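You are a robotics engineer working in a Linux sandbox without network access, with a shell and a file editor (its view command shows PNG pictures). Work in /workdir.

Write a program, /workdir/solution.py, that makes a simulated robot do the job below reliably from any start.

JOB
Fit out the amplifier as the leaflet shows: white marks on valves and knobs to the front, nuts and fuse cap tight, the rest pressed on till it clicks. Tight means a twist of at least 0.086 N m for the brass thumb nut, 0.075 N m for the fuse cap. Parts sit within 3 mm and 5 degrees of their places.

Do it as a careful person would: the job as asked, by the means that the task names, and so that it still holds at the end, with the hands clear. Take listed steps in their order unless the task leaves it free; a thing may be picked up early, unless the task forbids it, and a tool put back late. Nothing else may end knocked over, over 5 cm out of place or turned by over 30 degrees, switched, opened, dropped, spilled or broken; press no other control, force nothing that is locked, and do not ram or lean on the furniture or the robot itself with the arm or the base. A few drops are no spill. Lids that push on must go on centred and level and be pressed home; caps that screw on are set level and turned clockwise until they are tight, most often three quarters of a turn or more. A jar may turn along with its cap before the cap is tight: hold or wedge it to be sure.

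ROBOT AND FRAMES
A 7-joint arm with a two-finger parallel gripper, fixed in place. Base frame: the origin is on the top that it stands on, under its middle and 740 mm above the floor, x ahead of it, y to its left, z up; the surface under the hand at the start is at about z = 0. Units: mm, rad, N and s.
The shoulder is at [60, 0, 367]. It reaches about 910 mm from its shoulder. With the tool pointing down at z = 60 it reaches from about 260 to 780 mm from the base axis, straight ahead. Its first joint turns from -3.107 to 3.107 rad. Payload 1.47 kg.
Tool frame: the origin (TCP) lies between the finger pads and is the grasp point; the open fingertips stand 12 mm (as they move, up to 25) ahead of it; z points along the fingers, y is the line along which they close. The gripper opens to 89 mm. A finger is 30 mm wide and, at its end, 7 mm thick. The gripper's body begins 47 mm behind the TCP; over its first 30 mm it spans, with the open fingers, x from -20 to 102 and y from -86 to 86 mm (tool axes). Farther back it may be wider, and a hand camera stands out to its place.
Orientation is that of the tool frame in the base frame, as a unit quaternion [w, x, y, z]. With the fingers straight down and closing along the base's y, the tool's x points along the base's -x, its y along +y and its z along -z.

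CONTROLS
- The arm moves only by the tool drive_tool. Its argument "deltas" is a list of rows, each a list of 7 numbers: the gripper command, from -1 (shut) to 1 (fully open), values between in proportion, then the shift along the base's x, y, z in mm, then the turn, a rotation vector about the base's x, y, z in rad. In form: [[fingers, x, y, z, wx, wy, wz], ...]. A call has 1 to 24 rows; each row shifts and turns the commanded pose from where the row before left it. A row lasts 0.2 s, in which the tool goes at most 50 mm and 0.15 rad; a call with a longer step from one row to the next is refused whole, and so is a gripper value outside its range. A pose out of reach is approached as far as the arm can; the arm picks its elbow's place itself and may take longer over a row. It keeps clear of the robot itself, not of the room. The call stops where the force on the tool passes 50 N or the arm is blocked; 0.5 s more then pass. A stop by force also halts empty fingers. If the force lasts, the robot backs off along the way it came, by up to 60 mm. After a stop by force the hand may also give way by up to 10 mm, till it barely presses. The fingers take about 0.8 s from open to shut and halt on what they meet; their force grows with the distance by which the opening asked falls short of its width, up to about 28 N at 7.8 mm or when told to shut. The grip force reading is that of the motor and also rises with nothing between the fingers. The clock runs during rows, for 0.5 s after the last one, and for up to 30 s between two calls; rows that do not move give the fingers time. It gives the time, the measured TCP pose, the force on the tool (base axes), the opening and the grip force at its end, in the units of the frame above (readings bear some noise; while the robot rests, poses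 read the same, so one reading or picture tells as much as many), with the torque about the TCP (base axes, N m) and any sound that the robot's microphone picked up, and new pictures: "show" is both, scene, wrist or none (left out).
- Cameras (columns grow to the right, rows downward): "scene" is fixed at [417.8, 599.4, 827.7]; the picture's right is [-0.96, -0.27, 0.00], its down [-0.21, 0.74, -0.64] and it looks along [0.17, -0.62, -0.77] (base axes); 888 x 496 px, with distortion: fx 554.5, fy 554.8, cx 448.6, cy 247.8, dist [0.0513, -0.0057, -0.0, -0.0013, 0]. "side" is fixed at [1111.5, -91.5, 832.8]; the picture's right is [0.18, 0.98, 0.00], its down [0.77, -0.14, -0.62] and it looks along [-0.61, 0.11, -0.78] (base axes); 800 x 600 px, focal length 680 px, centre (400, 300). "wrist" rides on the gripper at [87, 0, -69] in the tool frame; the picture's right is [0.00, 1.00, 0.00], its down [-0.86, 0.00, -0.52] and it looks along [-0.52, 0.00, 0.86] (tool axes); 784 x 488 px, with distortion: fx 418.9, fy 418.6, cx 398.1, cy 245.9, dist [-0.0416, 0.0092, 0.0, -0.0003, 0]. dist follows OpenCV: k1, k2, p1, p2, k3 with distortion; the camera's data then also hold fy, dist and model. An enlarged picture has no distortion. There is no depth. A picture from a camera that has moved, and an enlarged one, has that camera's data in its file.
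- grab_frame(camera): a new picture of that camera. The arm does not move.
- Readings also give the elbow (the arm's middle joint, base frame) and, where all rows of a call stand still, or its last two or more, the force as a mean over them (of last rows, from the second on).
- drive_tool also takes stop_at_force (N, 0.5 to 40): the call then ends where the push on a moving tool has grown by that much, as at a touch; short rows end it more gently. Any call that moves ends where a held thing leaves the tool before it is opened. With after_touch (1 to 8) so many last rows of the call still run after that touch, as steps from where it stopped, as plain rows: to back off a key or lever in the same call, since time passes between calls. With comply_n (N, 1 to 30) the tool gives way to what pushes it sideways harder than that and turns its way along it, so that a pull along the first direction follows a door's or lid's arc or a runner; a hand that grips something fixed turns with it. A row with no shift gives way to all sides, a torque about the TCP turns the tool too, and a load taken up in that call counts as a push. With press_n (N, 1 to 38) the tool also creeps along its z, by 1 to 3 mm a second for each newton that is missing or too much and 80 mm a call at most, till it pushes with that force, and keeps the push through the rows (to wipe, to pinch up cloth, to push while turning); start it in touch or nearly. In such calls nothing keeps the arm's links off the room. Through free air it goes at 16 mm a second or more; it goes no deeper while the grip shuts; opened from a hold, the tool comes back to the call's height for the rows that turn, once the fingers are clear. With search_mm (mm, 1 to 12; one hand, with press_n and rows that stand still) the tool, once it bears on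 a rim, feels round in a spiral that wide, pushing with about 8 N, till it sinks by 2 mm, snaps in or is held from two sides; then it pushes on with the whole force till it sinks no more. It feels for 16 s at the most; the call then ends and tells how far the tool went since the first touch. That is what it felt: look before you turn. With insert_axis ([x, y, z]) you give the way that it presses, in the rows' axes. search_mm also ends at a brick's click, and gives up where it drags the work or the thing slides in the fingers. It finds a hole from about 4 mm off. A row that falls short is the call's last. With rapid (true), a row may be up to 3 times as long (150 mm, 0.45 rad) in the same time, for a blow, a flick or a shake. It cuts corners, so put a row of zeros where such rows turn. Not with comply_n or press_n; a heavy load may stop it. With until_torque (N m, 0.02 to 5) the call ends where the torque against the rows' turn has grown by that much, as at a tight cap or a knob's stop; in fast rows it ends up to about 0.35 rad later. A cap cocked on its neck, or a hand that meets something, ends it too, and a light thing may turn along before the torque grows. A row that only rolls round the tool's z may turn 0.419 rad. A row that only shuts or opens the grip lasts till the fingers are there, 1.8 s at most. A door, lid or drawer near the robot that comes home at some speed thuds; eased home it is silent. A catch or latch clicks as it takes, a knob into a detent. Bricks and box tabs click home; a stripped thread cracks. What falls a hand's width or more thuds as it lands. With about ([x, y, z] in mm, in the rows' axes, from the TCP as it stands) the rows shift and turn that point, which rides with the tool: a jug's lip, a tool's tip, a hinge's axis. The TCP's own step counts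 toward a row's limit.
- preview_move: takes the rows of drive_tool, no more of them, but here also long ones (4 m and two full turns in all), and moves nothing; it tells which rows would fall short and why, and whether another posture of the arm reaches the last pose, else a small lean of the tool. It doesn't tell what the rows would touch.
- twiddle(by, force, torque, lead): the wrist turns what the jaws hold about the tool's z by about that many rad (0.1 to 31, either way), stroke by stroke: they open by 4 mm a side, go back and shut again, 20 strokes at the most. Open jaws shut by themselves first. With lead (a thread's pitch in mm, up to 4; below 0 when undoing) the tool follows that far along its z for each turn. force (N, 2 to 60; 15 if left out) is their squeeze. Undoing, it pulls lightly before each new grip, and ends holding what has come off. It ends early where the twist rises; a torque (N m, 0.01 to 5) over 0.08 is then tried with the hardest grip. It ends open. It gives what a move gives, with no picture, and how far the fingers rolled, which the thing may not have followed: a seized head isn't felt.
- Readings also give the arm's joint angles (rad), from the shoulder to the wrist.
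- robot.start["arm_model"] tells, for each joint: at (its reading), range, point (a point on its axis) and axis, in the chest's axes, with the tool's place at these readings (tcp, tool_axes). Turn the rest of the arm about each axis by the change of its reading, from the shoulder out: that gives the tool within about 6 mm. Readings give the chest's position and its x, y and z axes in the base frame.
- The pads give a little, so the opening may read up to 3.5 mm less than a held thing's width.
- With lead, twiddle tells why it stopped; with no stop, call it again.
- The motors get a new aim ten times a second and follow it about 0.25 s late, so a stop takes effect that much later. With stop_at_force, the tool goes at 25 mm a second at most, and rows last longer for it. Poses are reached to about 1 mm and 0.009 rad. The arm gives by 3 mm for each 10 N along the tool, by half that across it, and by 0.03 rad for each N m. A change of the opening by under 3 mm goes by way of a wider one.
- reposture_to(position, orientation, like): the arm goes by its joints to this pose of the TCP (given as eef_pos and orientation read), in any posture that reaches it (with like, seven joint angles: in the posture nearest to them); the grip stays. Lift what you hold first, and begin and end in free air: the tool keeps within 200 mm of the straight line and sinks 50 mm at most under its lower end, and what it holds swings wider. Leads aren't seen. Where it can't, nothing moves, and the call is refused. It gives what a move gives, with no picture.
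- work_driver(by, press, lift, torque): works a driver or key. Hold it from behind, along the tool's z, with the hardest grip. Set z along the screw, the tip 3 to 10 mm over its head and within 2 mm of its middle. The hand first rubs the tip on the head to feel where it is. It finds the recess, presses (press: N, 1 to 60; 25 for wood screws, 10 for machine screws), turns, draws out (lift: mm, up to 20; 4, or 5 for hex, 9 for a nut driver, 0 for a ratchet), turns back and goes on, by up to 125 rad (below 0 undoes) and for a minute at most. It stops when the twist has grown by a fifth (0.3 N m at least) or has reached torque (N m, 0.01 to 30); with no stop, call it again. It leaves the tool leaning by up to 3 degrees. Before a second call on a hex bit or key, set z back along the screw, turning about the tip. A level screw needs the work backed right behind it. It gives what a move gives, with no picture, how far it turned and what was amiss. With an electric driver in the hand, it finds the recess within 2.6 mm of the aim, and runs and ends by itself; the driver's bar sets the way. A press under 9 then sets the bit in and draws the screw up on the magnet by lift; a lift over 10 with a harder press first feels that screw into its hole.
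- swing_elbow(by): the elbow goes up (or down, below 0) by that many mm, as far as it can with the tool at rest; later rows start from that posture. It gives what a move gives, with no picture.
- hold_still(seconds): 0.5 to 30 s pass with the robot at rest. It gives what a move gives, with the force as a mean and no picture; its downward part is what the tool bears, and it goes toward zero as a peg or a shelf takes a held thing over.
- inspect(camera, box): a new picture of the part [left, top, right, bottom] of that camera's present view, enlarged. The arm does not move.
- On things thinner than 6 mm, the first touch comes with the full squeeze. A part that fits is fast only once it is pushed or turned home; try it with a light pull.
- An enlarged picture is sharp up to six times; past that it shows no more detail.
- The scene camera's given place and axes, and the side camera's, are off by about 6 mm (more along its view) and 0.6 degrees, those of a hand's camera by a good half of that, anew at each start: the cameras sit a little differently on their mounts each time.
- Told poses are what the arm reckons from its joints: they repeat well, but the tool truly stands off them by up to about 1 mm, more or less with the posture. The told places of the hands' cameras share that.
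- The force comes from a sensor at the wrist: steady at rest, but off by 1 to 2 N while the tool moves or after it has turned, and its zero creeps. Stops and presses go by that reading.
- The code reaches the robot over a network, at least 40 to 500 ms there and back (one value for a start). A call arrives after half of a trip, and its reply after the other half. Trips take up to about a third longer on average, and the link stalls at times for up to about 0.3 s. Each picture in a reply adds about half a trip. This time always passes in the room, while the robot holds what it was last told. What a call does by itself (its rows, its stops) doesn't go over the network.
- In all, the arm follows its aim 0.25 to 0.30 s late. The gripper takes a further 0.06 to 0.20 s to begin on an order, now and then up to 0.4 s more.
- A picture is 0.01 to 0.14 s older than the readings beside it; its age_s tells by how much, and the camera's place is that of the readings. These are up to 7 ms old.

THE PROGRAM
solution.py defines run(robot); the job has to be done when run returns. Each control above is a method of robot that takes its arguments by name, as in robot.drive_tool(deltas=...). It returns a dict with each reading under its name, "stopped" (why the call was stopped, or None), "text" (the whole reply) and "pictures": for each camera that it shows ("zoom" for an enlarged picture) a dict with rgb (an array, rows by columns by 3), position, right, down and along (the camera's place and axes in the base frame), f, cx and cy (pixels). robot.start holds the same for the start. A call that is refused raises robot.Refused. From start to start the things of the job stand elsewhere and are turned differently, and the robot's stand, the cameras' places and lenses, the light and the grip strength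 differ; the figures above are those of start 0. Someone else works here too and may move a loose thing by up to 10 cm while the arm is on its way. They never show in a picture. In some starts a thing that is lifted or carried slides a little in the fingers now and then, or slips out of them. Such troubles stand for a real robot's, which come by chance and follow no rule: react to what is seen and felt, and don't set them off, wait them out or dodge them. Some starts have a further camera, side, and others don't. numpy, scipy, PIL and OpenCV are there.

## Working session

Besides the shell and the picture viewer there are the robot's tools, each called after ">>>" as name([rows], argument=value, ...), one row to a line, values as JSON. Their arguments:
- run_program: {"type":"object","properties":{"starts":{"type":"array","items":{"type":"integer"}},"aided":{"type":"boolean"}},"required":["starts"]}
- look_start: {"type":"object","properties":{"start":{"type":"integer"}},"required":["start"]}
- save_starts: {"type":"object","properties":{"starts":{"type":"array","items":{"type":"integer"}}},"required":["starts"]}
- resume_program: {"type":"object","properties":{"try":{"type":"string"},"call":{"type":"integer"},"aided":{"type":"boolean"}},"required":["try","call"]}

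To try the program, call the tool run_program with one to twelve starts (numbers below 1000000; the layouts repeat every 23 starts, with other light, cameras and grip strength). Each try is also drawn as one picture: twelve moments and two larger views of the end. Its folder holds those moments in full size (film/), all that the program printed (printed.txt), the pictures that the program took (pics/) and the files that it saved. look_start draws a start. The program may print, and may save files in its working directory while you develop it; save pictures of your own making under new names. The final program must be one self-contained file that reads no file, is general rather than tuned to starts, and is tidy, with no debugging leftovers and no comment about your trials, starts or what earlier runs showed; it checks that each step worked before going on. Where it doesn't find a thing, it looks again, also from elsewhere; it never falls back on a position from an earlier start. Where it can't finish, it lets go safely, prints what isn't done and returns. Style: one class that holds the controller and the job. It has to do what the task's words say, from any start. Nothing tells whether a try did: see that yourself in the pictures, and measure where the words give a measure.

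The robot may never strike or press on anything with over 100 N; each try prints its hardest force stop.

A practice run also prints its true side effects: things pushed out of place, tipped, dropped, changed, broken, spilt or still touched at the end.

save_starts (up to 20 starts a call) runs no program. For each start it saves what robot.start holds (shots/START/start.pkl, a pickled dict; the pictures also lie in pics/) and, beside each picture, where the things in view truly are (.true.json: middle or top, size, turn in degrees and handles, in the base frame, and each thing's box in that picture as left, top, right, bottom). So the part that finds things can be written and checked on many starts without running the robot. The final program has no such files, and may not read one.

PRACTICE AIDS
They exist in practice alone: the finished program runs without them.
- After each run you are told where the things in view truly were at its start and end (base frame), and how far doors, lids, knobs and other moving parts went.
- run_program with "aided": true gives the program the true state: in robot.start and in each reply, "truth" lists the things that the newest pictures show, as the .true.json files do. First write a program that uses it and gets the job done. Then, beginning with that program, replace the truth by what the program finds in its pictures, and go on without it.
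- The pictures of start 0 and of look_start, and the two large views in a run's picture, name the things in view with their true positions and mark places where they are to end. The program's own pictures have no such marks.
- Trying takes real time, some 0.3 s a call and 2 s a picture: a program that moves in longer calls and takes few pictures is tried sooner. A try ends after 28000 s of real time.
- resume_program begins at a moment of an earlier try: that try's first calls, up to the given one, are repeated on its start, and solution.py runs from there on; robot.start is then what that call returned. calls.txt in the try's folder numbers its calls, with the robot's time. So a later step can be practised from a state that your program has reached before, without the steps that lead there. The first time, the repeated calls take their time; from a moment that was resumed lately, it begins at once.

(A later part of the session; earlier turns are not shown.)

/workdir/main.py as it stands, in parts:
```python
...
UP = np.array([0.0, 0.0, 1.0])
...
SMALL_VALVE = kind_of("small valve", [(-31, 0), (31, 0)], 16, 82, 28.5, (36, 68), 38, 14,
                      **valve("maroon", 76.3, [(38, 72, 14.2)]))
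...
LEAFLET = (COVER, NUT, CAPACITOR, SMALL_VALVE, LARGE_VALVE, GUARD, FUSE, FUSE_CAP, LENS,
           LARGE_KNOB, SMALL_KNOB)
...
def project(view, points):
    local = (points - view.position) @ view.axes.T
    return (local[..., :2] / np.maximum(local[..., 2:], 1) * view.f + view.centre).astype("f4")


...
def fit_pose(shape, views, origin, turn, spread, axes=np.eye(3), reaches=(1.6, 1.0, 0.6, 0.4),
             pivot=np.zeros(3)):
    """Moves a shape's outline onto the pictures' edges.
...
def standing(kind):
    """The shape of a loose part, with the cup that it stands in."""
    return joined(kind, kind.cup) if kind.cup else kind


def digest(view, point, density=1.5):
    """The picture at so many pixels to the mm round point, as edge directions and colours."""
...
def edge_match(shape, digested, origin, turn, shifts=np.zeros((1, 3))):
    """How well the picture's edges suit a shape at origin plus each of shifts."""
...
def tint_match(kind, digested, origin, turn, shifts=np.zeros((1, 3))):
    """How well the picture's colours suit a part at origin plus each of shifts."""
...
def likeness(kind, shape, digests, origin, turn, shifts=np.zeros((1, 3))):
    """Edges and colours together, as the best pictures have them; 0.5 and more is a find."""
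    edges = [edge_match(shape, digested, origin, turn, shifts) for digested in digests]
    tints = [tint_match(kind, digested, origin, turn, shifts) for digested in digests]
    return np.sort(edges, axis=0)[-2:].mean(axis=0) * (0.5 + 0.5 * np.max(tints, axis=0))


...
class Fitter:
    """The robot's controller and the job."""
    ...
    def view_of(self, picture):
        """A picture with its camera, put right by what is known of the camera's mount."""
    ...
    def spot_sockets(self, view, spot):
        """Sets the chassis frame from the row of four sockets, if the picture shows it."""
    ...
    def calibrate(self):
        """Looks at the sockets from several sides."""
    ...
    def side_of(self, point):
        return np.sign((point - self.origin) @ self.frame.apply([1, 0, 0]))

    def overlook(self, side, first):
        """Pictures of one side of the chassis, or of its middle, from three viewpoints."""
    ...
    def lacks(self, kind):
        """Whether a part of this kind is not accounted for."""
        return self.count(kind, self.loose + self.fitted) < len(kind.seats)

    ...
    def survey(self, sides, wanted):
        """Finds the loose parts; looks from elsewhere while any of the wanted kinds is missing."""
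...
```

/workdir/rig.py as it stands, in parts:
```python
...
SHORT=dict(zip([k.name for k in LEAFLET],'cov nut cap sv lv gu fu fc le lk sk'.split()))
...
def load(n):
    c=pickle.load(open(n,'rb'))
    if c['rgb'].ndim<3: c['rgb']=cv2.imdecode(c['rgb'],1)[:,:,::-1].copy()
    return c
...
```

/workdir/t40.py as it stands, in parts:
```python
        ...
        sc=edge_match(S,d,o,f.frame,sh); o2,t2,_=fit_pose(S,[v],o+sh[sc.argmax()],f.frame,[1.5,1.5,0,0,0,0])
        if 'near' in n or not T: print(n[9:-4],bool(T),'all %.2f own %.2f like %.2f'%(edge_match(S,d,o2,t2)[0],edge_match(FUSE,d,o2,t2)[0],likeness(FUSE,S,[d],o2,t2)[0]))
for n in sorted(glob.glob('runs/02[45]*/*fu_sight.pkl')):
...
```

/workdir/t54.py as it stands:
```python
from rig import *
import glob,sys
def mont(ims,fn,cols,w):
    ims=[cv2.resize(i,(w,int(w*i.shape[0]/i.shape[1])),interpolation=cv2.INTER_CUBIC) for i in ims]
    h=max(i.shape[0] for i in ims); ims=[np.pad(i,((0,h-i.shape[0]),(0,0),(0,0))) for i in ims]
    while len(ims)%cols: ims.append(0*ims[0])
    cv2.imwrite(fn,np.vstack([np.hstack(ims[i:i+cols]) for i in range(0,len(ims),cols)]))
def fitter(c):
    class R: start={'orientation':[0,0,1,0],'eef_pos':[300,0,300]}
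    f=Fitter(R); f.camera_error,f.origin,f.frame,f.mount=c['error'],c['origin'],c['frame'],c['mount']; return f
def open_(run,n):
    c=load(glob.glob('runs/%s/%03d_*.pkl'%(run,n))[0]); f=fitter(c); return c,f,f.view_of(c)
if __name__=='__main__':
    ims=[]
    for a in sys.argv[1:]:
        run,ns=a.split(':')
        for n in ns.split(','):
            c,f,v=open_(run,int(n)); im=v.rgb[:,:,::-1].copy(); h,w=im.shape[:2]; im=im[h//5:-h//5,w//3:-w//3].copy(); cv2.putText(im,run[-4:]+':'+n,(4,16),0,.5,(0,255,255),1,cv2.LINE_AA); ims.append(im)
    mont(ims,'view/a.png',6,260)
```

>>> run_program(starts=[2000,2001,2002,2003,2004,2005,2006,2007,2008,2009,2010,2011])

```text
start 2000: the program ran to its end; ended at 1233 s after 845 calls; force stops 0; side effects: none; picture: runs/035_start2000/film.png
truly, at the start (base frame, mm): transformer cover middle [583.0, -215.0, 36.0], turned 138.0 degrees; long fuse middle [711.0, -74.0, 28.0], turned 135.0 degrees; brass thumb nut middle [640.0, -279.0, 19.0], turned 135.0 degrees; blue can capacitor middle [297.0, 64.0, 36.0], turned 135.0 degrees; small valve middle [636.0, -148.0, 53.0], turned 170.0 degrees; large valve middle [687.0, -199.0, 64.0], turned 114.0 degrees; valve guard middle [750.0, -254.0, 50.0], turned 135.0 degrees; brass thumb nut middle [679.0, -318.0, 19.0], turned 135.0 degrees; blue can capacitor middle [244.0, 117.0, 36.0], turned 135.0 degrees; small valve middle [368.0, 120.0, 53.0], turned 85.0 degrees; large valve middle [317.0, 171.0, 64.0], turned 165.0 degrees; valve guard middle [262.0, 233.0, 50.0], turned 135.0 degrees; fuse cap middle [757.0, -120.0, 24.0], turned 135.0 degrees; red lamp lens middle [803.0, -166.0, 20.0], turned 135.0 degrees; large volume knob middle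 [435.0, 202.0, 22.0], turned 175.0 degrees; small input knob middle [382.0, 255.0, 21.0], turned 110.0 degrees
truly, at the end (base frame, mm): transformer cover middle [457.0, -60.0, 86.0], turned 135.0 degrees; long fuse middle [607.0, -45.0, 78.0], turned 135.0 degrees; brass thumb nut middle [441.0, -44.0, 116.0], turned 6.0 degrees; blue can capacitor middle [520.0, -123.0, 87.0], turned 115.0 degrees; small valve middle [522.0, -37.0, 103.0], turned 135.0 degrees; large valve middle [564.0, -79.0, 114.0], turned 135.0 degrees; valve guard middle [564.0, -79.0, 100.0], turned -115.0 degrees; brass thumb nut middle [472.0, -75.0, 116.0], turned -158.0 degrees; blue can capacitor middle [393.0, 4.0, 86.0], turned -5.0 degrees; small valve middle [479.0, 6.0, 103.0], turned 135.0 degrees; large valve middle [437.0, 48.0, 114.0], turned 136.0 degrees; valve guard middle [437.0, 48.0, 100.0], turned -175.0 degrees; fuse cap middle [607.0, -45.0, 86.0], turned 155.0 degrees; red lamp lens middle [575.0, -14.0, 70.0], turned 44.0 degrees; large volume knob middle [539.0, 23.0, 75.0], turned 135.0 degrees; small input knob middle [489.0, 72.0, 74.0], turned 134.0 degrees
Trouble: the brass thumb nut is no longer where it was.
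Trouble: the brass thumb nut is no longer where it was.

start 2001: the program ran to its end; ended at 894 s after 722 calls; force stops 0; side effects: none; picture: runs/035_start2001/film.png
truly, at the start (base frame, mm): transformer cover middle [583.0, -215.0, 36.0], turned 138.0 degrees; long fuse middle [711.0, -74.0, 28.0], turned 135.0 degrees; brass thumb nut middle [640.0, -279.0, 19.0], turned 135.0 degrees; blue can capacitor middle [297.0, 64.0, 36.0], turned 135.0 degrees; small valve middle [636.0, -148.0, 53.0], turned 170.0 degrees; large valve middle [687.0, -199.0, 64.0], turned 114.0 degrees; valve guard middle [750.0, -254.0, 50.0], turned 135.0 degrees; brass thumb nut middle [679.0, -318.0, 19.0], turned 135.0 degrees; blue can capacitor middle [244.0, 117.0, 36.0], turned 135.0 degrees; small valve middle [368.0, 120.0, 53.0], turned 85.0 degrees; large valve middle [317.0, 171.0, 64.0], turned 165.0 degrees; valve guard middle [262.0, 233.0, 50.0], turned 135.0 degrees; fuse cap middle [757.0, -120.0, 24.0], turned 135.0 degrees; red lamp lens middle [803.0, -166.0, 20.0], turned 135.0 degrees; large volume knob middle [435.0, 202.0, 22.0], turned 175.0 degrees; small input knob middle [382.0, 255.0, 21.0], turned 110.0 degrees
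truly, at the end (base frame, mm): transformer cover middle [457.0, -59.0, 86.0], turned 135.0 degrees; long fuse middle [607.0, -45.0, 78.0], turned 125.0 degrees; brass thumb nut middle [472.0, -75.0, 116.0], turned -137.0 degrees; blue can capacitor middle [520.0, -123.0, 86.0], turned 125.0 degrees; small valve middle [522.0, -37.0, 103.0], turned 135.0 degrees; large valve middle [564.0, -79.0, 114.0], turned 135.0 degrees; valve guard middle [564.0, -79.0, 100.0], turned 145.0 degrees; brass thumb nut middle [441.0, -44.0, 116.0], turned -149.0 degrees; blue can capacitor middle [393.0, 4.0, 86.0], turned 5.0 degrees; small valve middle [479.0, 6.0, 103.0], turned 135.0 degrees; large valve middle [437.0, 48.0, 114.0], turned 136.0 degrees; valve guard middle [437.0, 48.0, 100.0], turned 85.0 degrees; fuse cap middle [607.0, -45.0, 86.0], turned 155.0 degrees; red lamp lens middle [576.0, -14.0, 70.0], turned 34.0 degrees; large volume knob middle [539.0, 23.0, 75.0], turned 135.0 degrees; small input knob middle [489.0, 72.0, 74.0], turned 135.0 degrees

start 2002: the program ran to its end; ended at 1092 s after 834 calls; force stops 0; side effects: none; picture: runs/035_start2002/film.png
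truly, at the start (base frame, mm): transformer cover middle [583.0, -215.0, 36.0], turned 138.0 degrees; long fuse middle [711.0, -74.0, 28.0], turned 135.0 degrees; brass thumb nut middle [640.0, -279.0, 19.0], turned 135.0 degrees; blue can capacitor middle [297.0, 64.0, 36.0], turned 135.0 degrees; small valve middle [636.0, -148.0, 53.0], turned 170.0 degrees; large valve middle [687.0, -199.0, 64.0], turned 114.0 degrees; valve guard middle [750.0, -254.0, 50.0], turned 135.0 degrees; brass thumb nut middle [679.0, -318.0, 19.0], turned 135.0 degrees; blue can capacitor middle [244.0, 117.0, 36.0], turned 135.0 degrees; small valve middle [368.0, 120.0, 53.0], turned 85.0 degrees; large valve middle [317.0, 171.0, 64.0], turned 165.0 degrees; valve guard middle [262.0, 233.0, 50.0], turned 135.0 degrees; fuse cap middle [757.0, -120.0, 24.0], turned 135.0 degrees; red lamp lens middle [803.0, -166.0, 20.0], turned 135.0 degrees; large volume knob middle [435.0, 202.0, 22.0], turned 175.0 degrees; small input knob middle [382.0, 255.0, 21.0], turned 110.0 degrees
truly, at the end (base frame, mm): transformer cover middle [457.0, -60.0, 86.0], turned 135.0 degrees; long fuse middle [607.0, -46.0, 78.0], turned 124.0 degrees; brass thumb nut middle [472.0, -75.0, 116.0], turned -141.0 degrees; blue can capacitor middle [520.0, -123.0, 86.0], turned 125.0 degrees; small valve middle [522.0, -38.0, 103.0], turned 135.0 degrees; large valve middle [564.0, -79.0, 114.0], turned 135.0 degrees; valve guard middle [564.0, -79.0, 100.0], turned 145.0 degrees; brass thumb nut middle [441.0, -44.0, 116.0], turned -152.0 degrees; blue can capacitor middle [393.0, 4.0, 86.0], turned 5.0 degrees; small valve middle [479.0, 6.0, 103.0], turned 135.0 degrees; large valve middle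 [437.0, 48.0, 114.0], turned 135.0 degrees; valve guard middle [437.0, 48.0, 100.0], turned -175.0 degrees; fuse cap middle [607.0, -45.0, 86.0], turned 155.0 degrees; red lamp lens middle [575.0, -14.0, 70.0], turned 46.0 degrees; large volume knob middle [539.0, 23.0, 75.0], turned 135.0 degrees; small input knob middle [489.0, 72.0, 74.0], turned 135.0 degrees
Trouble: the brass thumb nut slipped out of the fingers.

start 2003: the program ran to its end; ended at 911 s after 749 calls; force stops 0; side effects: none; picture: runs/035_start2003/film.png
truly, at the start (base frame, mm): transformer cover middle [583.0, -215.0, 36.0], turned 138.0 degrees; long fuse middle [711.0, -74.0, 28.0], turned 135.0 degrees; brass thumb nut middle [640.0, -279.0, 19.0], turned 135.0 degrees; blue can capacitor middle [297.0, 64.0, 36.0], turned 135.0 degrees; small valve middle [636.0, -148.0, 53.0], turned 170.0 degrees; large valve middle [687.0, -199.0, 64.0], turned 114.0 degrees; valve guard middle [750.0, -254.0, 50.0], turned 135.0 degrees; brass thumb nut middle [679.0, -318.0, 19.0], turned 135.0 degrees; blue can capacitor middle [244.0, 117.0, 36.0], turned 135.0 degrees; small valve middle [368.0, 120.0, 53.0], turned 85.0 degrees; large valve middle [317.0, 171.0, 64.0], turned 165.0 degrees; valve guard middle [262.0, 233.0, 50.0], turned 135.0 degrees; fuse cap middle [757.0, -120.0, 24.0], turned 135.0 degrees; red lamp lens middle [803.0, -166.0, 20.0], turned 135.0 degrees; large volume knob middle [435.0, 202.0, 22.0], turned 175.0 degrees; small input knob middle [382.0, 255.0, 21.0], turned 110.0 degrees
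truly, at the end (base frame, mm): transformer cover middle [457.0, -59.0, 86.0], turned 135.0 degrees; long fuse middle [607.0, -45.0, 78.0], turned 135.0 degrees; brass thumb nut middle [472.0, -75.0, 116.0], turned -139.0 degrees; blue can capacitor middle [520.0, -123.0, 86.0], turned 125.0 degrees; small valve middle [522.0, -37.0, 103.0], turned 135.0 degrees; large valve middle [564.0, -79.0, 114.0], turned 134.0 degrees; valve guard middle [564.0, -79.0, 100.0], turned 145.0 degrees; brass thumb nut middle [441.0, -44.0, 116.0], turned -148.0 degrees; blue can capacitor middle [393.0, 4.0, 86.0], turned -1.0 degrees; small valve middle [479.0, 6.0, 103.0], turned 135.0 degrees; large valve middle [437.0, 48.0, 114.0], turned 135.0 degrees; valve guard middle [437.0, 48.0, 100.0], turned -175.0 degrees; fuse cap middle [607.0, -45.0, 86.0], turned 155.0 degrees; red lamp lens middle [576.0, -14.0, 70.0], turned 34.0 degrees; large volume knob middle [539.0, 23.0, 75.0], turned 135.0 degrees; small input knob middle [489.0, 72.0, 74.0], turned 135.0 degrees

start 2004: the program ran to its end; ended at 986 s after 807 calls; force stops 0; side effects: none; picture: runs/035_start2004/film.png
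truly, at the start (base frame, mm): transformer cover middle [583.0, -215.0, 36.0], turned 138.0 degrees; long fuse middle [711.0, -74.0, 28.0], turned 135.0 degrees; brass thumb nut middle [640.0, -279.0, 19.0], turned 135.0 degrees; blue can capacitor middle [297.0, 64.0, 36.0], turned 135.0 degrees; small valve middle [636.0, -148.0, 53.0], turned 170.0 degrees; large valve middle [687.0, -199.0, 64.0], turned 114.0 degrees; valve guard middle [750.0, -254.0, 50.0], turned 135.0 degrees; brass thumb nut middle [679.0, -318.0, 19.0], turned 135.0 degrees; blue can capacitor middle [244.0, 117.0, 36.0], turned 135.0 degrees; small valve middle [368.0, 120.0, 53.0], turned 85.0 degrees; large valve middle [317.0, 171.0, 64.0], turned 165.0 degrees; valve guard middle [262.0, 233.0, 50.0], turned 135.0 degrees; fuse cap middle [757.0, -120.0, 24.0], turned 135.0 degrees; red lamp lens middle [803.0, -166.0, 20.0], turned 135.0 degrees; large volume knob middle [435.0, 202.0, 22.0], turned 175.0 degrees; small input knob middle [382.0, 255.0, 21.0], turned 110.0 degrees
truly, at the end (base frame, mm): transformer cover middle [457.0, -59.0, 86.0], turned 135.0 degrees; long fuse middle [607.0, -45.0, 78.0], turned 135.0 degrees; brass thumb nut middle [472.0, -75.0, 116.0], turned -143.0 degrees; blue can capacitor middle [520.0, -123.0, 86.0], turned 125.0 degrees; small valve middle [522.0, -37.0, 103.0], turned 135.0 degrees; large valve middle [564.0, -79.0, 114.0], turned 134.0 degrees; valve guard middle [564.0, -79.0, 100.0], turned 145.0 degrees; brass thumb nut middle [441.0, -44.0, 116.0], turned -165.0 degrees; blue can capacitor middle [393.0, 5.0, 86.0], turned -5.0 degrees; small valve middle [478.0, 7.0, 103.0], turned 135.0 degrees; large valve middle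 [437.0, 48.0, 114.0], turned 136.0 degrees; valve guard middle [437.0, 48.0, 100.0], turned -175.0 degrees; fuse cap middle [606.0, -45.0, 86.0], turned 155.0 degrees; red lamp lens middle [575.0, -14.0, 70.0], turned 33.0 degrees; large volume knob middle [538.0, 23.0, 75.0], turned 135.0 degrees; small input knob middle [489.0, 72.0, 74.0], turned 135.0 degrees
Trouble: the brass thumb nut is no longer where it was.

start 2005: the program ran to its end; ended at 1009 s after 816 calls; force stops 0; side effects: none; picture: runs/035_start2005/film.png
truly, at the start (base frame, mm): transformer cover middle [583.0, -215.0, 36.0], turned 138.0 degrees; long fuse middle [711.0, -74.0, 28.0], turned 135.0 degrees; brass thumb nut middle [640.0, -279.0, 19.0], turned 135.0 degrees; blue can capacitor middle [297.0, 64.0, 36.0], turned 135.0 degrees; small valve middle [636.0, -148.0, 53.0], turned 170.0 degrees; large valve middle [687.0, -199.0, 64.0], turned 114.0 degrees; valve guard middle [750.0, -254.0, 50.0], turned 135.0 degrees; brass thumb nut middle [679.0, -318.0, 19.0], turned 135.0 degrees; blue can capacitor middle [244.0, 117.0, 36.0], turned 135.0 degrees; small valve middle [368.0, 120.0, 53.0], turned 85.0 degrees; large valve middle [317.0, 171.0, 64.0], turned 165.0 degrees; valve guard middle [262.0, 233.0, 50.0], turned 135.0 degrees; fuse cap middle [757.0, -120.0, 24.0], turned 135.0 degrees; red lamp lens middle [803.0, -166.0, 20.0], turned 135.0 degrees; large volume knob middle [435.0, 202.0, 22.0], turned 175.0 degrees; small input knob middle [382.0, 255.0, 21.0], turned 110.0 degrees
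truly, at the end (base frame, mm): transformer cover middle [456.0, -59.0, 86.0], turned 135.0 degrees; long fuse middle [607.0, -45.0, 78.0], turned 135.0 degrees; brass thumb nut middle [472.0, -75.0, 116.0], turned -140.0 degrees; blue can capacitor middle [520.0, -123.0, 86.0], turned 125.0 degrees; small valve middle [522.0, -37.0, 103.0], turned 135.0 degrees; large valve middle [564.0, -79.0, 114.0], turned 135.0 degrees; valve guard middle [564.0, -79.0, 100.0], turned -115.0 degrees; brass thumb nut middle [441.0, -44.0, 116.0], turned -167.0 degrees; blue can capacitor middle [393.0, 4.0, 86.0], turned -5.0 degrees; small valve middle [478.0, 6.0, 103.0], turned 135.0 degrees; large valve middle [437.0, 48.0, 114.0], turned 136.0 degrees; valve guard middle [437.0, 48.0, 100.0], turned -175.0 degrees; fuse cap middle [606.0, -45.0, 86.0], turned 155.0 degrees; red lamp lens middle [575.0, -14.0, 70.0], turned 43.0 degrees; large volume knob middle [538.0, 23.0, 75.0], turned 135.0 degrees; small input knob middle [489.0, 72.0, 74.0], turned 135.0 degrees

start 2006: the program ran to its end; ended at 1259 s after 843 calls; force stops 0; side effects: none; picture: runs/035_start2006/film.png
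truly, at the start (base frame, mm): transformer cover middle [583.0, -215.0, 36.0], turned 138.0 degrees; long fuse middle [711.0, -74.0, 28.0], turned 135.0 degrees; brass thumb nut middle [640.0, -279.0, 19.0], turned 135.0 degrees; blue can capacitor middle [297.0, 64.0, 36.0], turned 135.0 degrees; small valve middle [636.0, -148.0, 53.0], turned 170.0 degrees; large valve middle [687.0, -199.0, 64.0], turned 114.0 degrees; valve guard middle [750.0, -254.0, 50.0], turned 135.0 degrees; brass thumb nut middle [679.0, -318.0, 19.0], turned 135.0 degrees; blue can capacitor middle [244.0, 117.0, 36.0], turned 135.0 degrees; small valve middle [368.0, 120.0, 53.0], turned 85.0 degrees; large valve middle [317.0, 171.0, 64.0], turned 165.0 degrees; valve guard middle [262.0, 233.0, 50.0], turned 135.0 degrees; fuse cap middle [757.0, -120.0, 24.0], turned 135.0 degrees; red lamp lens middle [803.0, -166.0, 20.0], turned 135.0 degrees; large volume knob middle [435.0, 202.0, 22.0], turned 175.0 degrees; small input knob middle [382.0, 255.0, 21.0], turned 110.0 degrees
truly, at the end (base frame, mm): transformer cover middle [457.0, -59.0, 86.0], turned 135.0 degrees; long fuse middle [606.0, -45.0, 78.0], turned 133.0 degrees; brass thumb nut middle [472.0, -75.0, 116.0], turned -141.0 degrees; blue can capacitor middle [521.0, -123.0, 86.0], turned 124.0 degrees; small valve middle [522.0, -37.0, 103.0], turned 135.0 degrees; large valve middle [564.0, -79.0, 114.0], turned 134.0 degrees; valve guard middle [564.0, -79.0, 100.0], turned -114.0 degrees; brass thumb nut middle [441.0, -44.0, 116.0], turned -152.0 degrees; blue can capacitor middle [393.0, 4.0, 86.0], turned 5.0 degrees; small valve middle [479.0, 6.0, 103.0], turned 135.0 degrees; large valve middle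 [437.0, 48.0, 114.0], turned 135.0 degrees; valve guard middle [437.0, 48.0, 100.0], turned -175.0 degrees; fuse cap middle [607.0, -45.0, 86.0], turned 155.0 degrees; red lamp lens middle [575.0, -14.0, 70.0], turned 46.0 degrees; large volume knob middle [539.0, 23.0, 75.0], turned 135.0 degrees; small input knob middle [489.0, 72.0, 74.0], turned 135.0 degrees

start 2007: the program ran to its end; ended at 1126 s after 849 calls; force stops 0; side effects: none; picture: runs/035_start2007/film.png
truly, at the start (base frame, mm): transformer cover middle [583.0, -215.0, 36.0], turned 138.0 degrees; long fuse middle [711.0, -74.0, 28.0], turned 135.0 degrees; brass thumb nut middle [640.0, -279.0, 19.0], turned 135.0 degrees; blue can capacitor middle [297.0, 64.0, 36.0], turned 135.0 degrees; small valve middle [636.0, -148.0, 53.0], turned 170.0 degrees; large valve middle [687.0, -199.0, 64.0], turned 114.0 degrees; valve guard middle [750.0, -254.0, 50.0], turned 135.0 degrees; brass thumb nut middle [679.0, -318.0, 19.0], turned 135.0 degrees; blue can capacitor middle [244.0, 117.0, 36.0], turned 135.0 degrees; small valve middle [368.0, 120.0, 53.0], turned 85.0 degrees; large valve middle [317.0, 171.0, 64.0], turned 165.0 degrees; valve guard middle [262.0, 233.0, 50.0], turned 135.0 degrees; fuse cap middle [757.0, -120.0, 24.0], turned 135.0 degrees; red lamp lens middle [803.0, -166.0, 20.0], turned 135.0 degrees; large volume knob middle [435.0, 202.0, 22.0], turned 175.0 degrees; small input knob middle [382.0, 255.0, 21.0], turned 110.0 degrees
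truly, at the end (base frame, mm): transformer cover middle [456.0, -59.0, 86.0], turned 135.0 degrees; long fuse middle [606.0, -45.0, 78.0], turned 135.0 degrees; brass thumb nut middle [472.0, -75.0, 116.0], turned -138.0 degrees; blue can capacitor middle [520.0, -123.0, 86.0], turned 125.0 degrees; small valve middle [523.0, -37.0, 103.0], turned 135.0 degrees; large valve middle [564.0, -79.0, 114.0], turned 134.0 degrees; valve guard middle [564.0, -79.0, 100.0], turned -115.0 degrees; brass thumb nut middle [441.0, -44.0, 116.0], turned -149.0 degrees; blue can capacitor middle [393.0, 4.0, 86.0], turned 5.0 degrees; small valve middle [479.0, 6.0, 103.0], turned 135.0 degrees; large valve middle [437.0, 48.0, 114.0], turned 136.0 degrees; valve guard middle [437.0, 48.0, 100.0], turned 85.0 degrees; fuse cap middle [607.0, -45.0, 86.0], turned 155.0 degrees; red lamp lens middle [576.0, -14.0, 70.0], turned 34.0 degrees; large volume knob middle [539.0, 23.0, 75.0], turned 135.0 degrees; small input knob middle [489.0, 72.0, 74.0], turned 135.0 degrees

start 2008: the program ran to its end; ended at 889 s after 547 calls; force stops 0; side effects: none; picture: runs/035_start2008/film.png
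truly, at the start (base frame, mm): transformer cover middle [583.0, -215.0, 36.0], turned 138.0 degrees; long fuse middle [711.0, -74.0, 28.0], turned 135.0 degrees; brass thumb nut middle [640.0, -279.0, 19.0], turned 135.0 degrees; blue can capacitor middle [297.0, 64.0, 36.0], turned 135.0 degrees; small valve middle [636.0, -148.0, 53.0], turned 170.0 degrees; large valve middle [687.0, -199.0, 64.0], turned 114.0 degrees; valve guard middle [750.0, -254.0, 50.0], turned 135.0 degrees; brass thumb nut middle [679.0, -318.0, 19.0], turned 135.0 degrees; blue can capacitor middle [244.0, 117.0, 36.0], turned 135.0 degrees; small valve middle [368.0, 120.0, 53.0], turned 85.0 degrees; large valve middle [317.0, 171.0, 64.0], turned 165.0 degrees; valve guard middle [262.0, 233.0, 50.0], turned 135.0 degrees; fuse cap middle [757.0, -120.0, 24.0], turned 135.0 degrees; red lamp lens middle [803.0, -166.0, 20.0], turned 135.0 degrees; large volume knob middle [435.0, 202.0, 22.0], turned 175.0 degrees; small input knob middle [382.0, 255.0, 21.0], turned 110.0 degrees
truly, at the end (base frame, mm): transformer cover middle [458.0, -59.0, 86.0], turned -45.0 degrees; long fuse middle [711.0, -74.0, 28.0], turned 135.0 degrees; brass thumb nut middle [472.0, -75.0, 116.0], turned -139.0 degrees; blue can capacitor middle [521.0, -123.0, 86.0], turned 175.0 degrees; small valve middle [636.0, -148.0, 53.0], turned 170.0 degrees; large valve middle [687.0, -199.0, 64.0], turned 114.0 degrees; valve guard middle [750.0, -254.0, 50.0], turned 135.0 degrees; brass thumb nut middle [441.0, -44.0, 116.0], turned -155.0 degrees; blue can capacitor middle [393.0, 5.0, 86.0], turned 135.0 degrees; small valve middle [523.0, -37.0, 103.0], turned 135.0 degrees; large valve middle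 [317.0, 171.0, 64.0], turned 164.0 degrees; valve guard middle [262.0, 233.0, 50.0], turned 135.0 degrees; fuse cap middle [757.0, -120.0, 24.0], turned 135.0 degrees; red lamp lens middle [803.0, -166.0, 20.0], turned 135.0 degrees; large volume knob middle [435.0, 202.0, 22.0], turned 175.0 degrees; small input knob middle [382.0, 255.0, 21.0], turned 110.0 degrees
Trouble: the fingers met something on the way down to the capacitor.
Trouble: the fingers met something on the way down to the capacitor.
Trouble: the fingers met something on the way down to the capacitor.
Trouble: no small valve was found.
Stopped: the small valve is nowhere to be found.
Not done: small valve, large valve, large valve, valve guard, valve guard, fuse, fuse cap, lamp lens, large knob, small knob

start 2009: the program ran to its end; ended at 1059 s after 911 calls; force stops 0; side effects: none; picture: runs/035_start2009/film.png
truly, at the start (base frame, mm): transformer cover middle [583.0, -215.0, 36.0], turned 138.0 degrees; long fuse middle [711.0, -74.0, 28.0], turned 135.0 degrees; brass thumb nut middle [640.0, -279.0, 19.0], turned 135.0 degrees; blue can capacitor middle [297.0, 64.0, 36.0], turned 135.0 degrees; small valve middle [636.0, -148.0, 53.0], turned 170.0 degrees; large valve middle [687.0, -199.0, 64.0], turned 114.0 degrees; valve guard middle [750.0, -254.0, 50.0], turned 135.0 degrees; brass thumb nut middle [679.0, -318.0, 19.0], turned 135.0 degrees; blue can capacitor middle [244.0, 117.0, 36.0], turned 135.0 degrees; small valve middle [368.0, 120.0, 53.0], turned 85.0 degrees; large valve middle [317.0, 171.0, 64.0], turned 165.0 degrees; valve guard middle [262.0, 233.0, 50.0], turned 135.0 degrees; fuse cap middle [757.0, -120.0, 24.0], turned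 135.0 degrees; red lamp lens middle [803.0, -166.0, 20.0], turned 135.0 degrees; large volume knob middle [435.0, 202.0, 22.0], turned 175.0 degrees; small input knob middle [382.0, 255.0, 21.0], turned 110.0 degrees
truly, at the end (base frame, mm): transformer cover middle [457.0, -58.0, 86.0], turned 135.0 degrees; long fuse middle [607.0, -45.0, 78.0], turned 125.0 degrees; brass thumb nut middle [472.0, -75.0, 116.0], turned -139.0 degrees; blue can capacitor middle [521.0, -123.0, 86.0], turned 125.0 degrees; small valve middle [523.0, -37.0, 103.0], turned 135.0 degrees; large valve middle [564.0, -79.0, 114.0], turned 134.0 degrees; valve guard middle [564.0, -79.0, 100.0], turned -115.0 degrees; brass thumb nut middle [441.0, -43.0, 116.0], turned -152.0 degrees; blue can capacitor middle [393.0, 5.0, 86.0], turned -5.0 degrees; small valve middle [479.0, 7.0, 103.0], turned 135.0 degrees; large valve middle [437.0, 48.0, 114.0], turned 136.0 degrees; valve guard middle [437.0, 48.0, 100.0], turned -175.0 degrees; fuse cap middle [607.0, -45.0, 86.0], turned 155.0 degrees; red lamp lens middle [576.0, -14.0, 70.0], turned 33.0 degrees; large volume knob middle [539.0, 23.0, 75.0], turned 135.0 degrees; small input knob middle [489.0, 72.0, 74.0], turned 135.0 degrees
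Trouble: the small knob is no longer where it was.

start 2010: the program ran to its end; ended at 1202 s after 806 calls; force stops 0; side effects: none; picture: runs/035_start2010/film.png
truly, at the start (base frame, mm): transformer cover middle [583.0, -216.0, 36.0], turned 138.0 degrees; long fuse middle [711.0, -74.0, 28.0], turned 135.0 degrees; brass thumb nut middle [640.0, -279.0, 19.0], turned 135.0 degrees; blue can capacitor middle [297.0, 64.0, 36.0], turned 135.0 degrees; small valve middle [636.0, -148.0, 53.0], turned 170.0 degrees; large valve middle [687.0, -199.0, 64.0], turned 114.0 degrees; valve guard middle [750.0, -255.0, 50.0], turned 135.0 degrees; brass thumb nut middle [679.0, -318.0, 19.0], turned 135.0 degrees; blue can capacitor middle [244.0, 117.0, 36.0], turned 135.0 degrees; small valve middle [368.0, 120.0, 53.0], turned 85.0 degrees; large valve middle [317.0, 171.0, 64.0], turned 165.0 degrees; valve guard middle [262.0, 233.0, 50.0], turned 135.0 degrees; fuse cap middle [757.0, -120.0, 24.0], turned 135.0 degrees; red lamp lens middle [803.0, -166.0, 20.0], turned 135.0 degrees; large volume knob middle [435.0, 202.0, 22.0], turned 175.0 degrees; small input knob middle [382.0, 255.0, 21.0], turned 110.0 degrees
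truly, at the end (base frame, mm): transformer cover middle [458.0, -60.0, 86.0], turned 135.0 degrees; long fuse middle [607.0, -45.0, 78.0], turned 135.0 degrees; brass thumb nut middle [472.0, -75.0, 116.0], turned -136.0 degrees; blue can capacitor middle [521.0, -123.0, 86.0], turned 125.0 degrees; small valve middle [523.0, -37.0, 103.0], turned 135.0 degrees; large valve middle [564.0, -79.0, 114.0], turned 135.0 degrees; valve guard middle [564.0, -79.0, 100.0], turned -115.0 degrees; brass thumb nut middle [441.0, -44.0, 116.0], turned -147.0 degrees; blue can capacitor middle [393.0, 4.0, 86.0], turned 5.0 degrees; small valve middle [479.0, 6.0, 103.0], turned 135.0 degrees; large valve middle [437.0, 48.0, 114.0], turned 135.0 degrees; valve guard middle [437.0, 48.0, 100.0], turned -175.0 degrees; fuse cap middle [607.0, -45.0, 86.0], turned 156.0 degrees; red lamp lens middle [576.0, -14.0, 70.0], turned 45.0 degrees; large volume knob middle [539.0, 23.0, 75.0], turned 135.0 degrees; small input knob middle [489.0, 72.0, 74.0], turned 135.0 degrees
Trouble: the large knob is no longer where it was.

start 2011: the program ran to its end; ended at 1050 s after 749 calls; force stops 0; side effects: none; picture: runs/035_start2011/film.png
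truly, at the start (base frame, mm): transformer cover middle [583.0, -215.0, 36.0], turned 138.0 degrees; long fuse middle [711.0, -74.0, 28.0], turned 135.0 degrees; brass thumb nut middle [640.0, -279.0, 19.0], turned 135.0 degrees; blue can capacitor middle [297.0, 64.0, 36.0], turned 135.0 degrees; small valve middle [636.0, -148.0, 53.0], turned 170.0 degrees; large valve middle [687.0, -199.0, 64.0], turned 114.0 degrees; valve guard middle [750.0, -254.0, 50.0], turned 135.0 degrees; brass thumb nut middle [679.0, -318.0, 19.0], turned 135.0 degrees; blue can capacitor middle [244.0, 117.0, 36.0], turned 135.0 degrees; small valve middle [368.0, 120.0, 53.0], turned 85.0 degrees; large valve middle [317.0, 171.0, 64.0], turned 165.0 degrees; valve guard middle [262.0, 233.0, 50.0], turned 135.0 degrees; fuse cap middle [757.0, -120.0, 24.0], turned 135.0 degrees; red lamp lens middle [803.0, -166.0, 20.0], turned 135.0 degrees; large volume knob middle [435.0, 202.0, 22.0], turned 175.0 degrees; small input knob middle [382.0, 255.0, 21.0], turned 110.0 degrees
truly, at the end (base frame, mm): transformer cover middle [457.0, -59.0, 86.0], turned 135.0 degrees; brass thumb nut middle [472.0, -75.0, 116.0], turned -141.0 degrees; blue can capacitor middle [520.0, -123.0, 86.0], turned 125.0 degrees; small valve middle [522.0, -37.0, 103.0], turned 134.0 degrees; large valve middle [564.0, -79.0, 114.0], turned 134.0 degrees; valve guard middle [564.0, -79.0, 100.0], turned 146.0 degrees; brass thumb nut middle [441.0, -44.0, 116.0], turned -140.0 degrees; blue can capacitor middle [393.0, 4.0, 86.0], turned 8.0 degrees; small valve middle [479.0, 6.0, 103.0], turned 135.0 degrees; large valve middle [437.0, 48.0, 114.0], turned 136.0 degrees; valve guard middle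 [437.0, 48.0, 100.0], turned -175.0 degrees; fuse cap middle [607.0, -45.0, 86.0], turned 155.0 degrees; red lamp lens middle [575.0, -14.0, 70.0], turned 45.0 degrees; large volume knob middle [539.0, 23.0, 75.0], turned 135.0 degrees; small input knob middle [489.0, 72.0, 74.0], turned 135.0 degrees; amplifier chassis middle [495.0, -21.0, 65.0], turned 135.0 degrees
```

```bash
cd /workdir; cmp main.py solution.py && echo same; ls runs/035_start2008 runs/035_start2008/film | tr '\n' ' '; ls runs/035_start2008/pics | wc -l; ls runs/035_start2008/pics | head -12 | tr '\n' ' '; sed -n '1,6p' runs/035_start2008/calls.txt | cut -c1-300; cat runs/035_start2008/printed.txt
```

```text
same
runs/035_start2008: calls.txt film film.png pics printed.txt solution.py  runs/035_start2008/film: 00_0s.png 01_23s.png 02_68s.png 03_112s.png 04_161s.png 05_208s.png 06_289s.png 07_361s.png 08_450s.png 09_560s.png 10_774s.png 11_889s.png 268
000_scene.json 000_scene.png 000_side.json 000_side.png 000_wrist.json 000_wrist.png 001_wrist.json 001_wrist.png 005_zoom.json 005_zoom.png 007_zoom.json 007_zoom.png 1 0.2 s grab_frame
2 1.7 s drive_tool
3 5.2 s reposture_to
4 5.5 s inspect
5 8.9 s drive_tool
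6 9.2 s inspect
Trouble: the fingers met something on the way down to the capacitor.
Trouble: the fingers met something on the way down to the capacitor.
Trouble: the fingers met something on the way down to the capacitor.
Trouble: no small valve was found.
Stopped: the small valve is nowhere to be found.
Not done: small valve, large valve, large valve, valve guard, valve guard, fuse, fuse cap, lamp lens, large knob, small knob
```

View /workdir/runs/035_start2008/film.png

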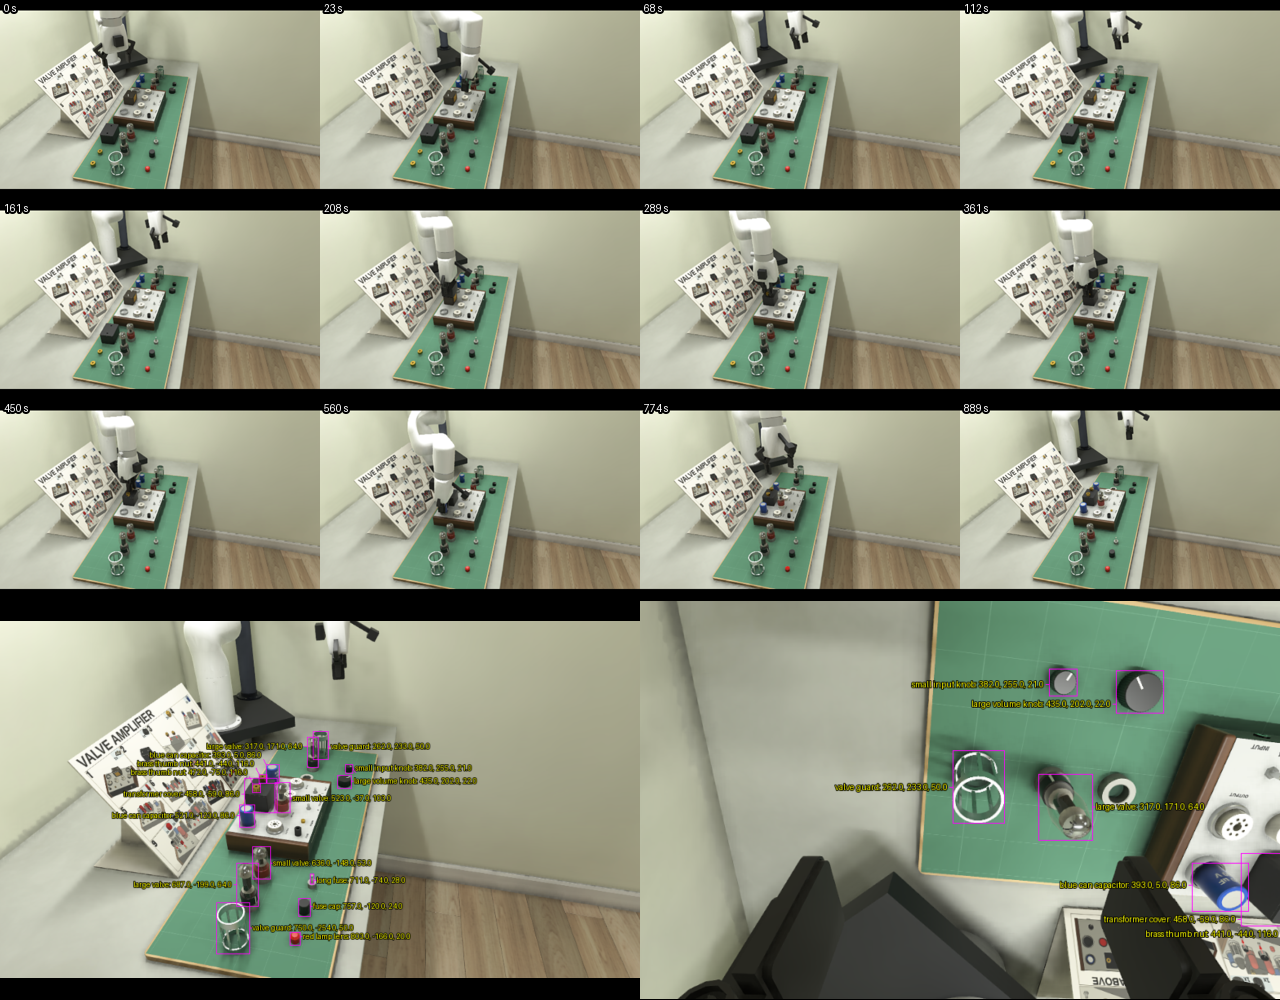

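```bash
cd /workdir; cat > t62.py <<'E'
from t54 import *
import json,main
def pictures(run):
    out=[]
    for j in sorted(glob.glob('runs/%s/pics/*_zoom.json'%run)):
        d=json.load(open(j)); d={k:(np.array(v) if isinstance(v,list) else v) for k,v in d.items()}; d['png']=j[:-4]+'png'; out.append(d)
    return out
def replay(run):
    P=pictures(run); it=iter(P)
    class R: start={'orientation':[0,0,1,0],'eef_pos':[300,0,300]}
    f=Fitter(R); f.mount=load(glob.glob('runs/034_start1006/001*.pkl')[0])['mount']
    f.travel=lambda *a:None
    def look(points):
        d=next(it); d['rgb']=cv2.imread(d['png'])[:,:,::-1].copy(); return f.view_of(d)
    f.look=look
    while not f.spot_sockets(look(0),np.array([500,-15,77.])): pass
    f.calibrate(); f.overlook(0,0)
    return f
TRUE=dict(sv=[(636,-148),(368,120)],lv=[(687,-199),(317,171)],gu=[(750,-254),(262,233)],cap=[(297,64),(244,117)],nut=[(640,-279),(679,-318)],cov=[(583,-215)],fu=[(711,-74)],fc=[(757,-120)],le=[(803,-166)],lk=[(435,202)],sk=[(382,255)])
KIND={v:[k for k in LEAFLET if k.name==n][0] for n,v in SHORT.items()}
if __name__=='__main__':
  ims=[]
  for run in sys.argv[1:]:
    f=replay(run); print(run,f.origin)
    for side in (1,-1):
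        views,middle=f.overlook(side,0); D=[digest(v,middle) for v in views]
        for k in ('sv','lv','gu','fu'):
          for xy in TRUE[k]:
            o=np.r_[xy,f.origin[2]-50]; kind=KIND[k]
            if f.side_of(o)!=side: continue
            sh=standing(kind); o,t,share=fit_pose(sh,views,o,f.frame,[2,2,0,0,0,0],reaches=(3,2,1.3))
            print(' ',k,xy,'like %.2f'%likeness(kind,sh,D,o,t)[0],'edges',np.array([edge_match(sh,d,o,t)[0] for d in D]),'tints',[np.array([tint_match(Record(tints=[tn]),d,o,t)[0] for d in D]) for tn in kind.tints],'maroon',np.array([tint_match(SMALL_VALVE,d,o,t)[0] for d in D]) if k=='lv' else '')
            if k in('sv','lv') and run==sys.argv[1]:
              for v in views:
                u=project(v,o+45*UP).astype(int); ims.append(np.pad(v.rgb[:,:,::-1],((50,50),(50,50),(0,0)))[u[1]:u[1]+100,u[0]:u[0]+100])
  mont(ims,'view/a.png',6,240)
E
python3 t62.py 035_start2008 035_start2001 2>&1 | sed 's/array//g'
```

```text
035_start2008 [500.46 -16.07  61.1 ]
  sv (368, 120) like 0.61 edges [0.58 0.64 0.59] tints [([1., 1., 1.], dtype=float32), ([1., 1., 1.], dtype=float32)] maroon 
  lv (317, 171) like 0.71 edges [0.7  0.72 0.61] tints [([1.  , 0.99, 0.99], dtype=float32), ([1., 1., 1.], dtype=float32)] maroon [0. 0. 0.]
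  gu (262, 233) like 0.70 edges [0.67 0.5  0.73] tints [([1.  , 0.84, 1.  ], dtype=float32)] maroon 
  sv (636, -148) like 0.70 edges [0.68 0.72 0.58] tints [([0.87, 1.  , 0.9 ], dtype=float32), ([1., 1., 1.], dtype=float32)] maroon 
  lv (687, -199) like 0.77 edges [0.72 0.82 0.71] tints [([1., 1., 1.], dtype=float32), ([1., 1., 1.], dtype=float32)] maroon [0. 0. 0.]
  gu (750, -254) like 0.72 edges [0.71 0.74 0.7 ] tints [([1., 1., 1.], dtype=float32)] maroon 
  fu (711, -74) like 0.67 edges [0.59 0.57 0.74] tints [([1., 1., 1.], dtype=float32)] maroon 
035_start2001 [500.31 -15.07  60.63]
  sv (368, 120) like 0.60 edges [0.54 0.62 0.58] tints [([0.97, 0.99, 1.  ], dtype=float32), ([1., 1., 1.], dtype=float32)] maroon 
  lv (317, 171) like 0.69 edges [0.69 0.7  0.56] tints [([1.  , 0.98, 1.  ], dtype=float32), ([1., 1., 1.], dtype=float32)] maroon [0. 0. 0.]
  gu (262, 233) like 0.70 edges [0.67 0.51 0.72] tints [([1.  , 0.84, 1.  ], dtype=float32)] maroon 
  sv (636, -148) like 0.70 edges [0.71 0.7  0.55] tints [([0.57, 1.  , 0.85], dtype=float32), ([1., 1., 1.], dtype=float32)] maroon 
  lv (687, -199) like 0.76 edges [0.71 0.79 0.72] tints [([1., 1., 1.], dtype=float32), ([1., 1., 1.], dtype=float32)] maroon [0. 0. 0.]
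  gu (750, -254) like 0.72 edges [0.73 0.71 0.68] tints [([1., 1., 1.], dtype=float32)] maroon 
  fu (711, -74) like 0.65 edges [0.58 0.57 0.72] tints [([1., 1., 1.], dtype=float32)] maroon 
```

View /workdir/view/a.png

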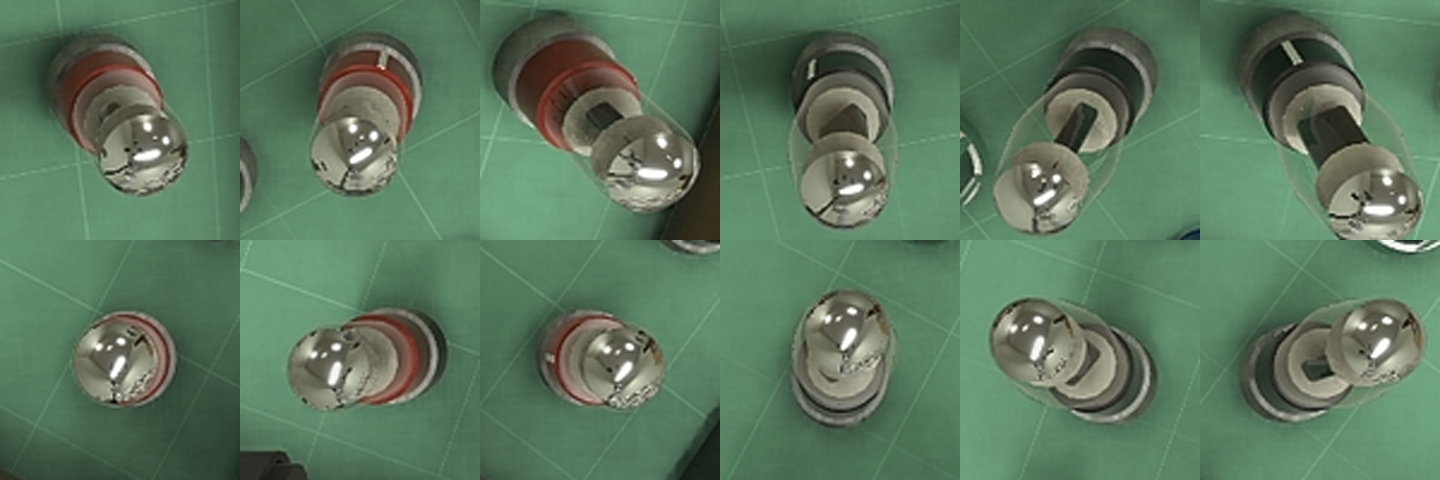

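```bash
cd /workdir; cat > t63.py <<'E'
from t62 import *
for run in sys.argv[1:]:
    f=replay(run); acc=f.accept
    def accept(found):
        found=list(found); acc(found); loc=lambda p:tuple(p.origin[:2].round().astype(int).tolist())
        print(run,'missing',[SHORT[k.name] for k in LEAFLET if f.lacks(k)])
        print('  taken',' '.join('%s%s%.2f'%(SHORT[p.kind.name],loc(p),p.score) for p in f.loose))
        seen=[]
        for p in sorted(found,key=lambda p:-p.score):
            if p.score>.5 and not any(q.kind is p.kind and np.linalg.norm(q.origin-p.origin)<4 for q in f.loose+seen): seen.append(p)
        print('  left ',' '.join('%s%s%.2f'%(SHORT[p.kind.name],loc(p),p.score) for p in seen),flush=True)
    f.accept=accept; f.survey((1,-1),LEAFLET)
E
timeout 400 python3 t63.py 035_start2008
```

```text
035_start2008 missing ['sv']
  taken nut(640, -280)0.84 cap(297, 63)0.82 fc(756, -121)0.81 cap(244, 116)0.80 nut(678, -319)0.80 le(802, -167)0.80 lk(435, 201)0.80 lv(687, -201)0.77 sk(382, 254)0.73 gu(749, -255)0.72 lv(636, -152)0.71 gu(262, 233)0.70 fu(710, -75)0.67 sv(368, 120)0.61 cov(583, -217)0.58
  left  lv(317, 171)0.71 sv(636, -150)0.70 fu(639, -281)0.68 lv(687, -196)0.59 lv(640, -150)0.53 lv(634, -156)0.51
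035_start2008 missing ['sv']
  taken nut(679, -319)0.84 nut(640, -280)0.84 gu(749, -255)0.82 cap(297, 63)0.82 le(802, -167)0.82 fc(756, -121)0.81 cap(244, 116)0.80 lk(435, 201)0.80 lv(687, -201)0.77 cov(583, -217)0.74 sk(382, 254)0.73 lv(636, -152)0.71 gu(262, 233)0.70 fu(710, -75)0.67 sv(368, 120)0.62
  left  lv(317, 171)0.71 sv(636, -150)0.70 fu(679, -319)0.69 fu(639, -281)0.68 lv(687, -196)0.59 lv(640, -150)0.53 fc(686, -201)0.52 lv(634, -156)0.51
035_start2008 missing ['sv']
  taken nut(679, -319)0.84 nut(640, -280)0.84 gu(749, -255)0.82 cap(297, 63)0.82 fc(756, -121)0.82 le(802, -167)0.82 cap(244, 116)0.80 lk(435, 201)0.80 lv(687, -201)0.77 cov(583, -217)0.74 sk(382, 254)0.73 lv(636, -152)0.71 gu(262, 233)0.70 fu(710, -75)0.67 sv(368, 120)0.62
  left  lv(317, 171)0.71 sv(636, -150)0.70 fu(679, -319)0.69 fu(639, -281)0.68 lv(687, -196)0.59 lv(640, -150)0.53 fc(686, -201)0.52 lv(634, -156)0.51
```

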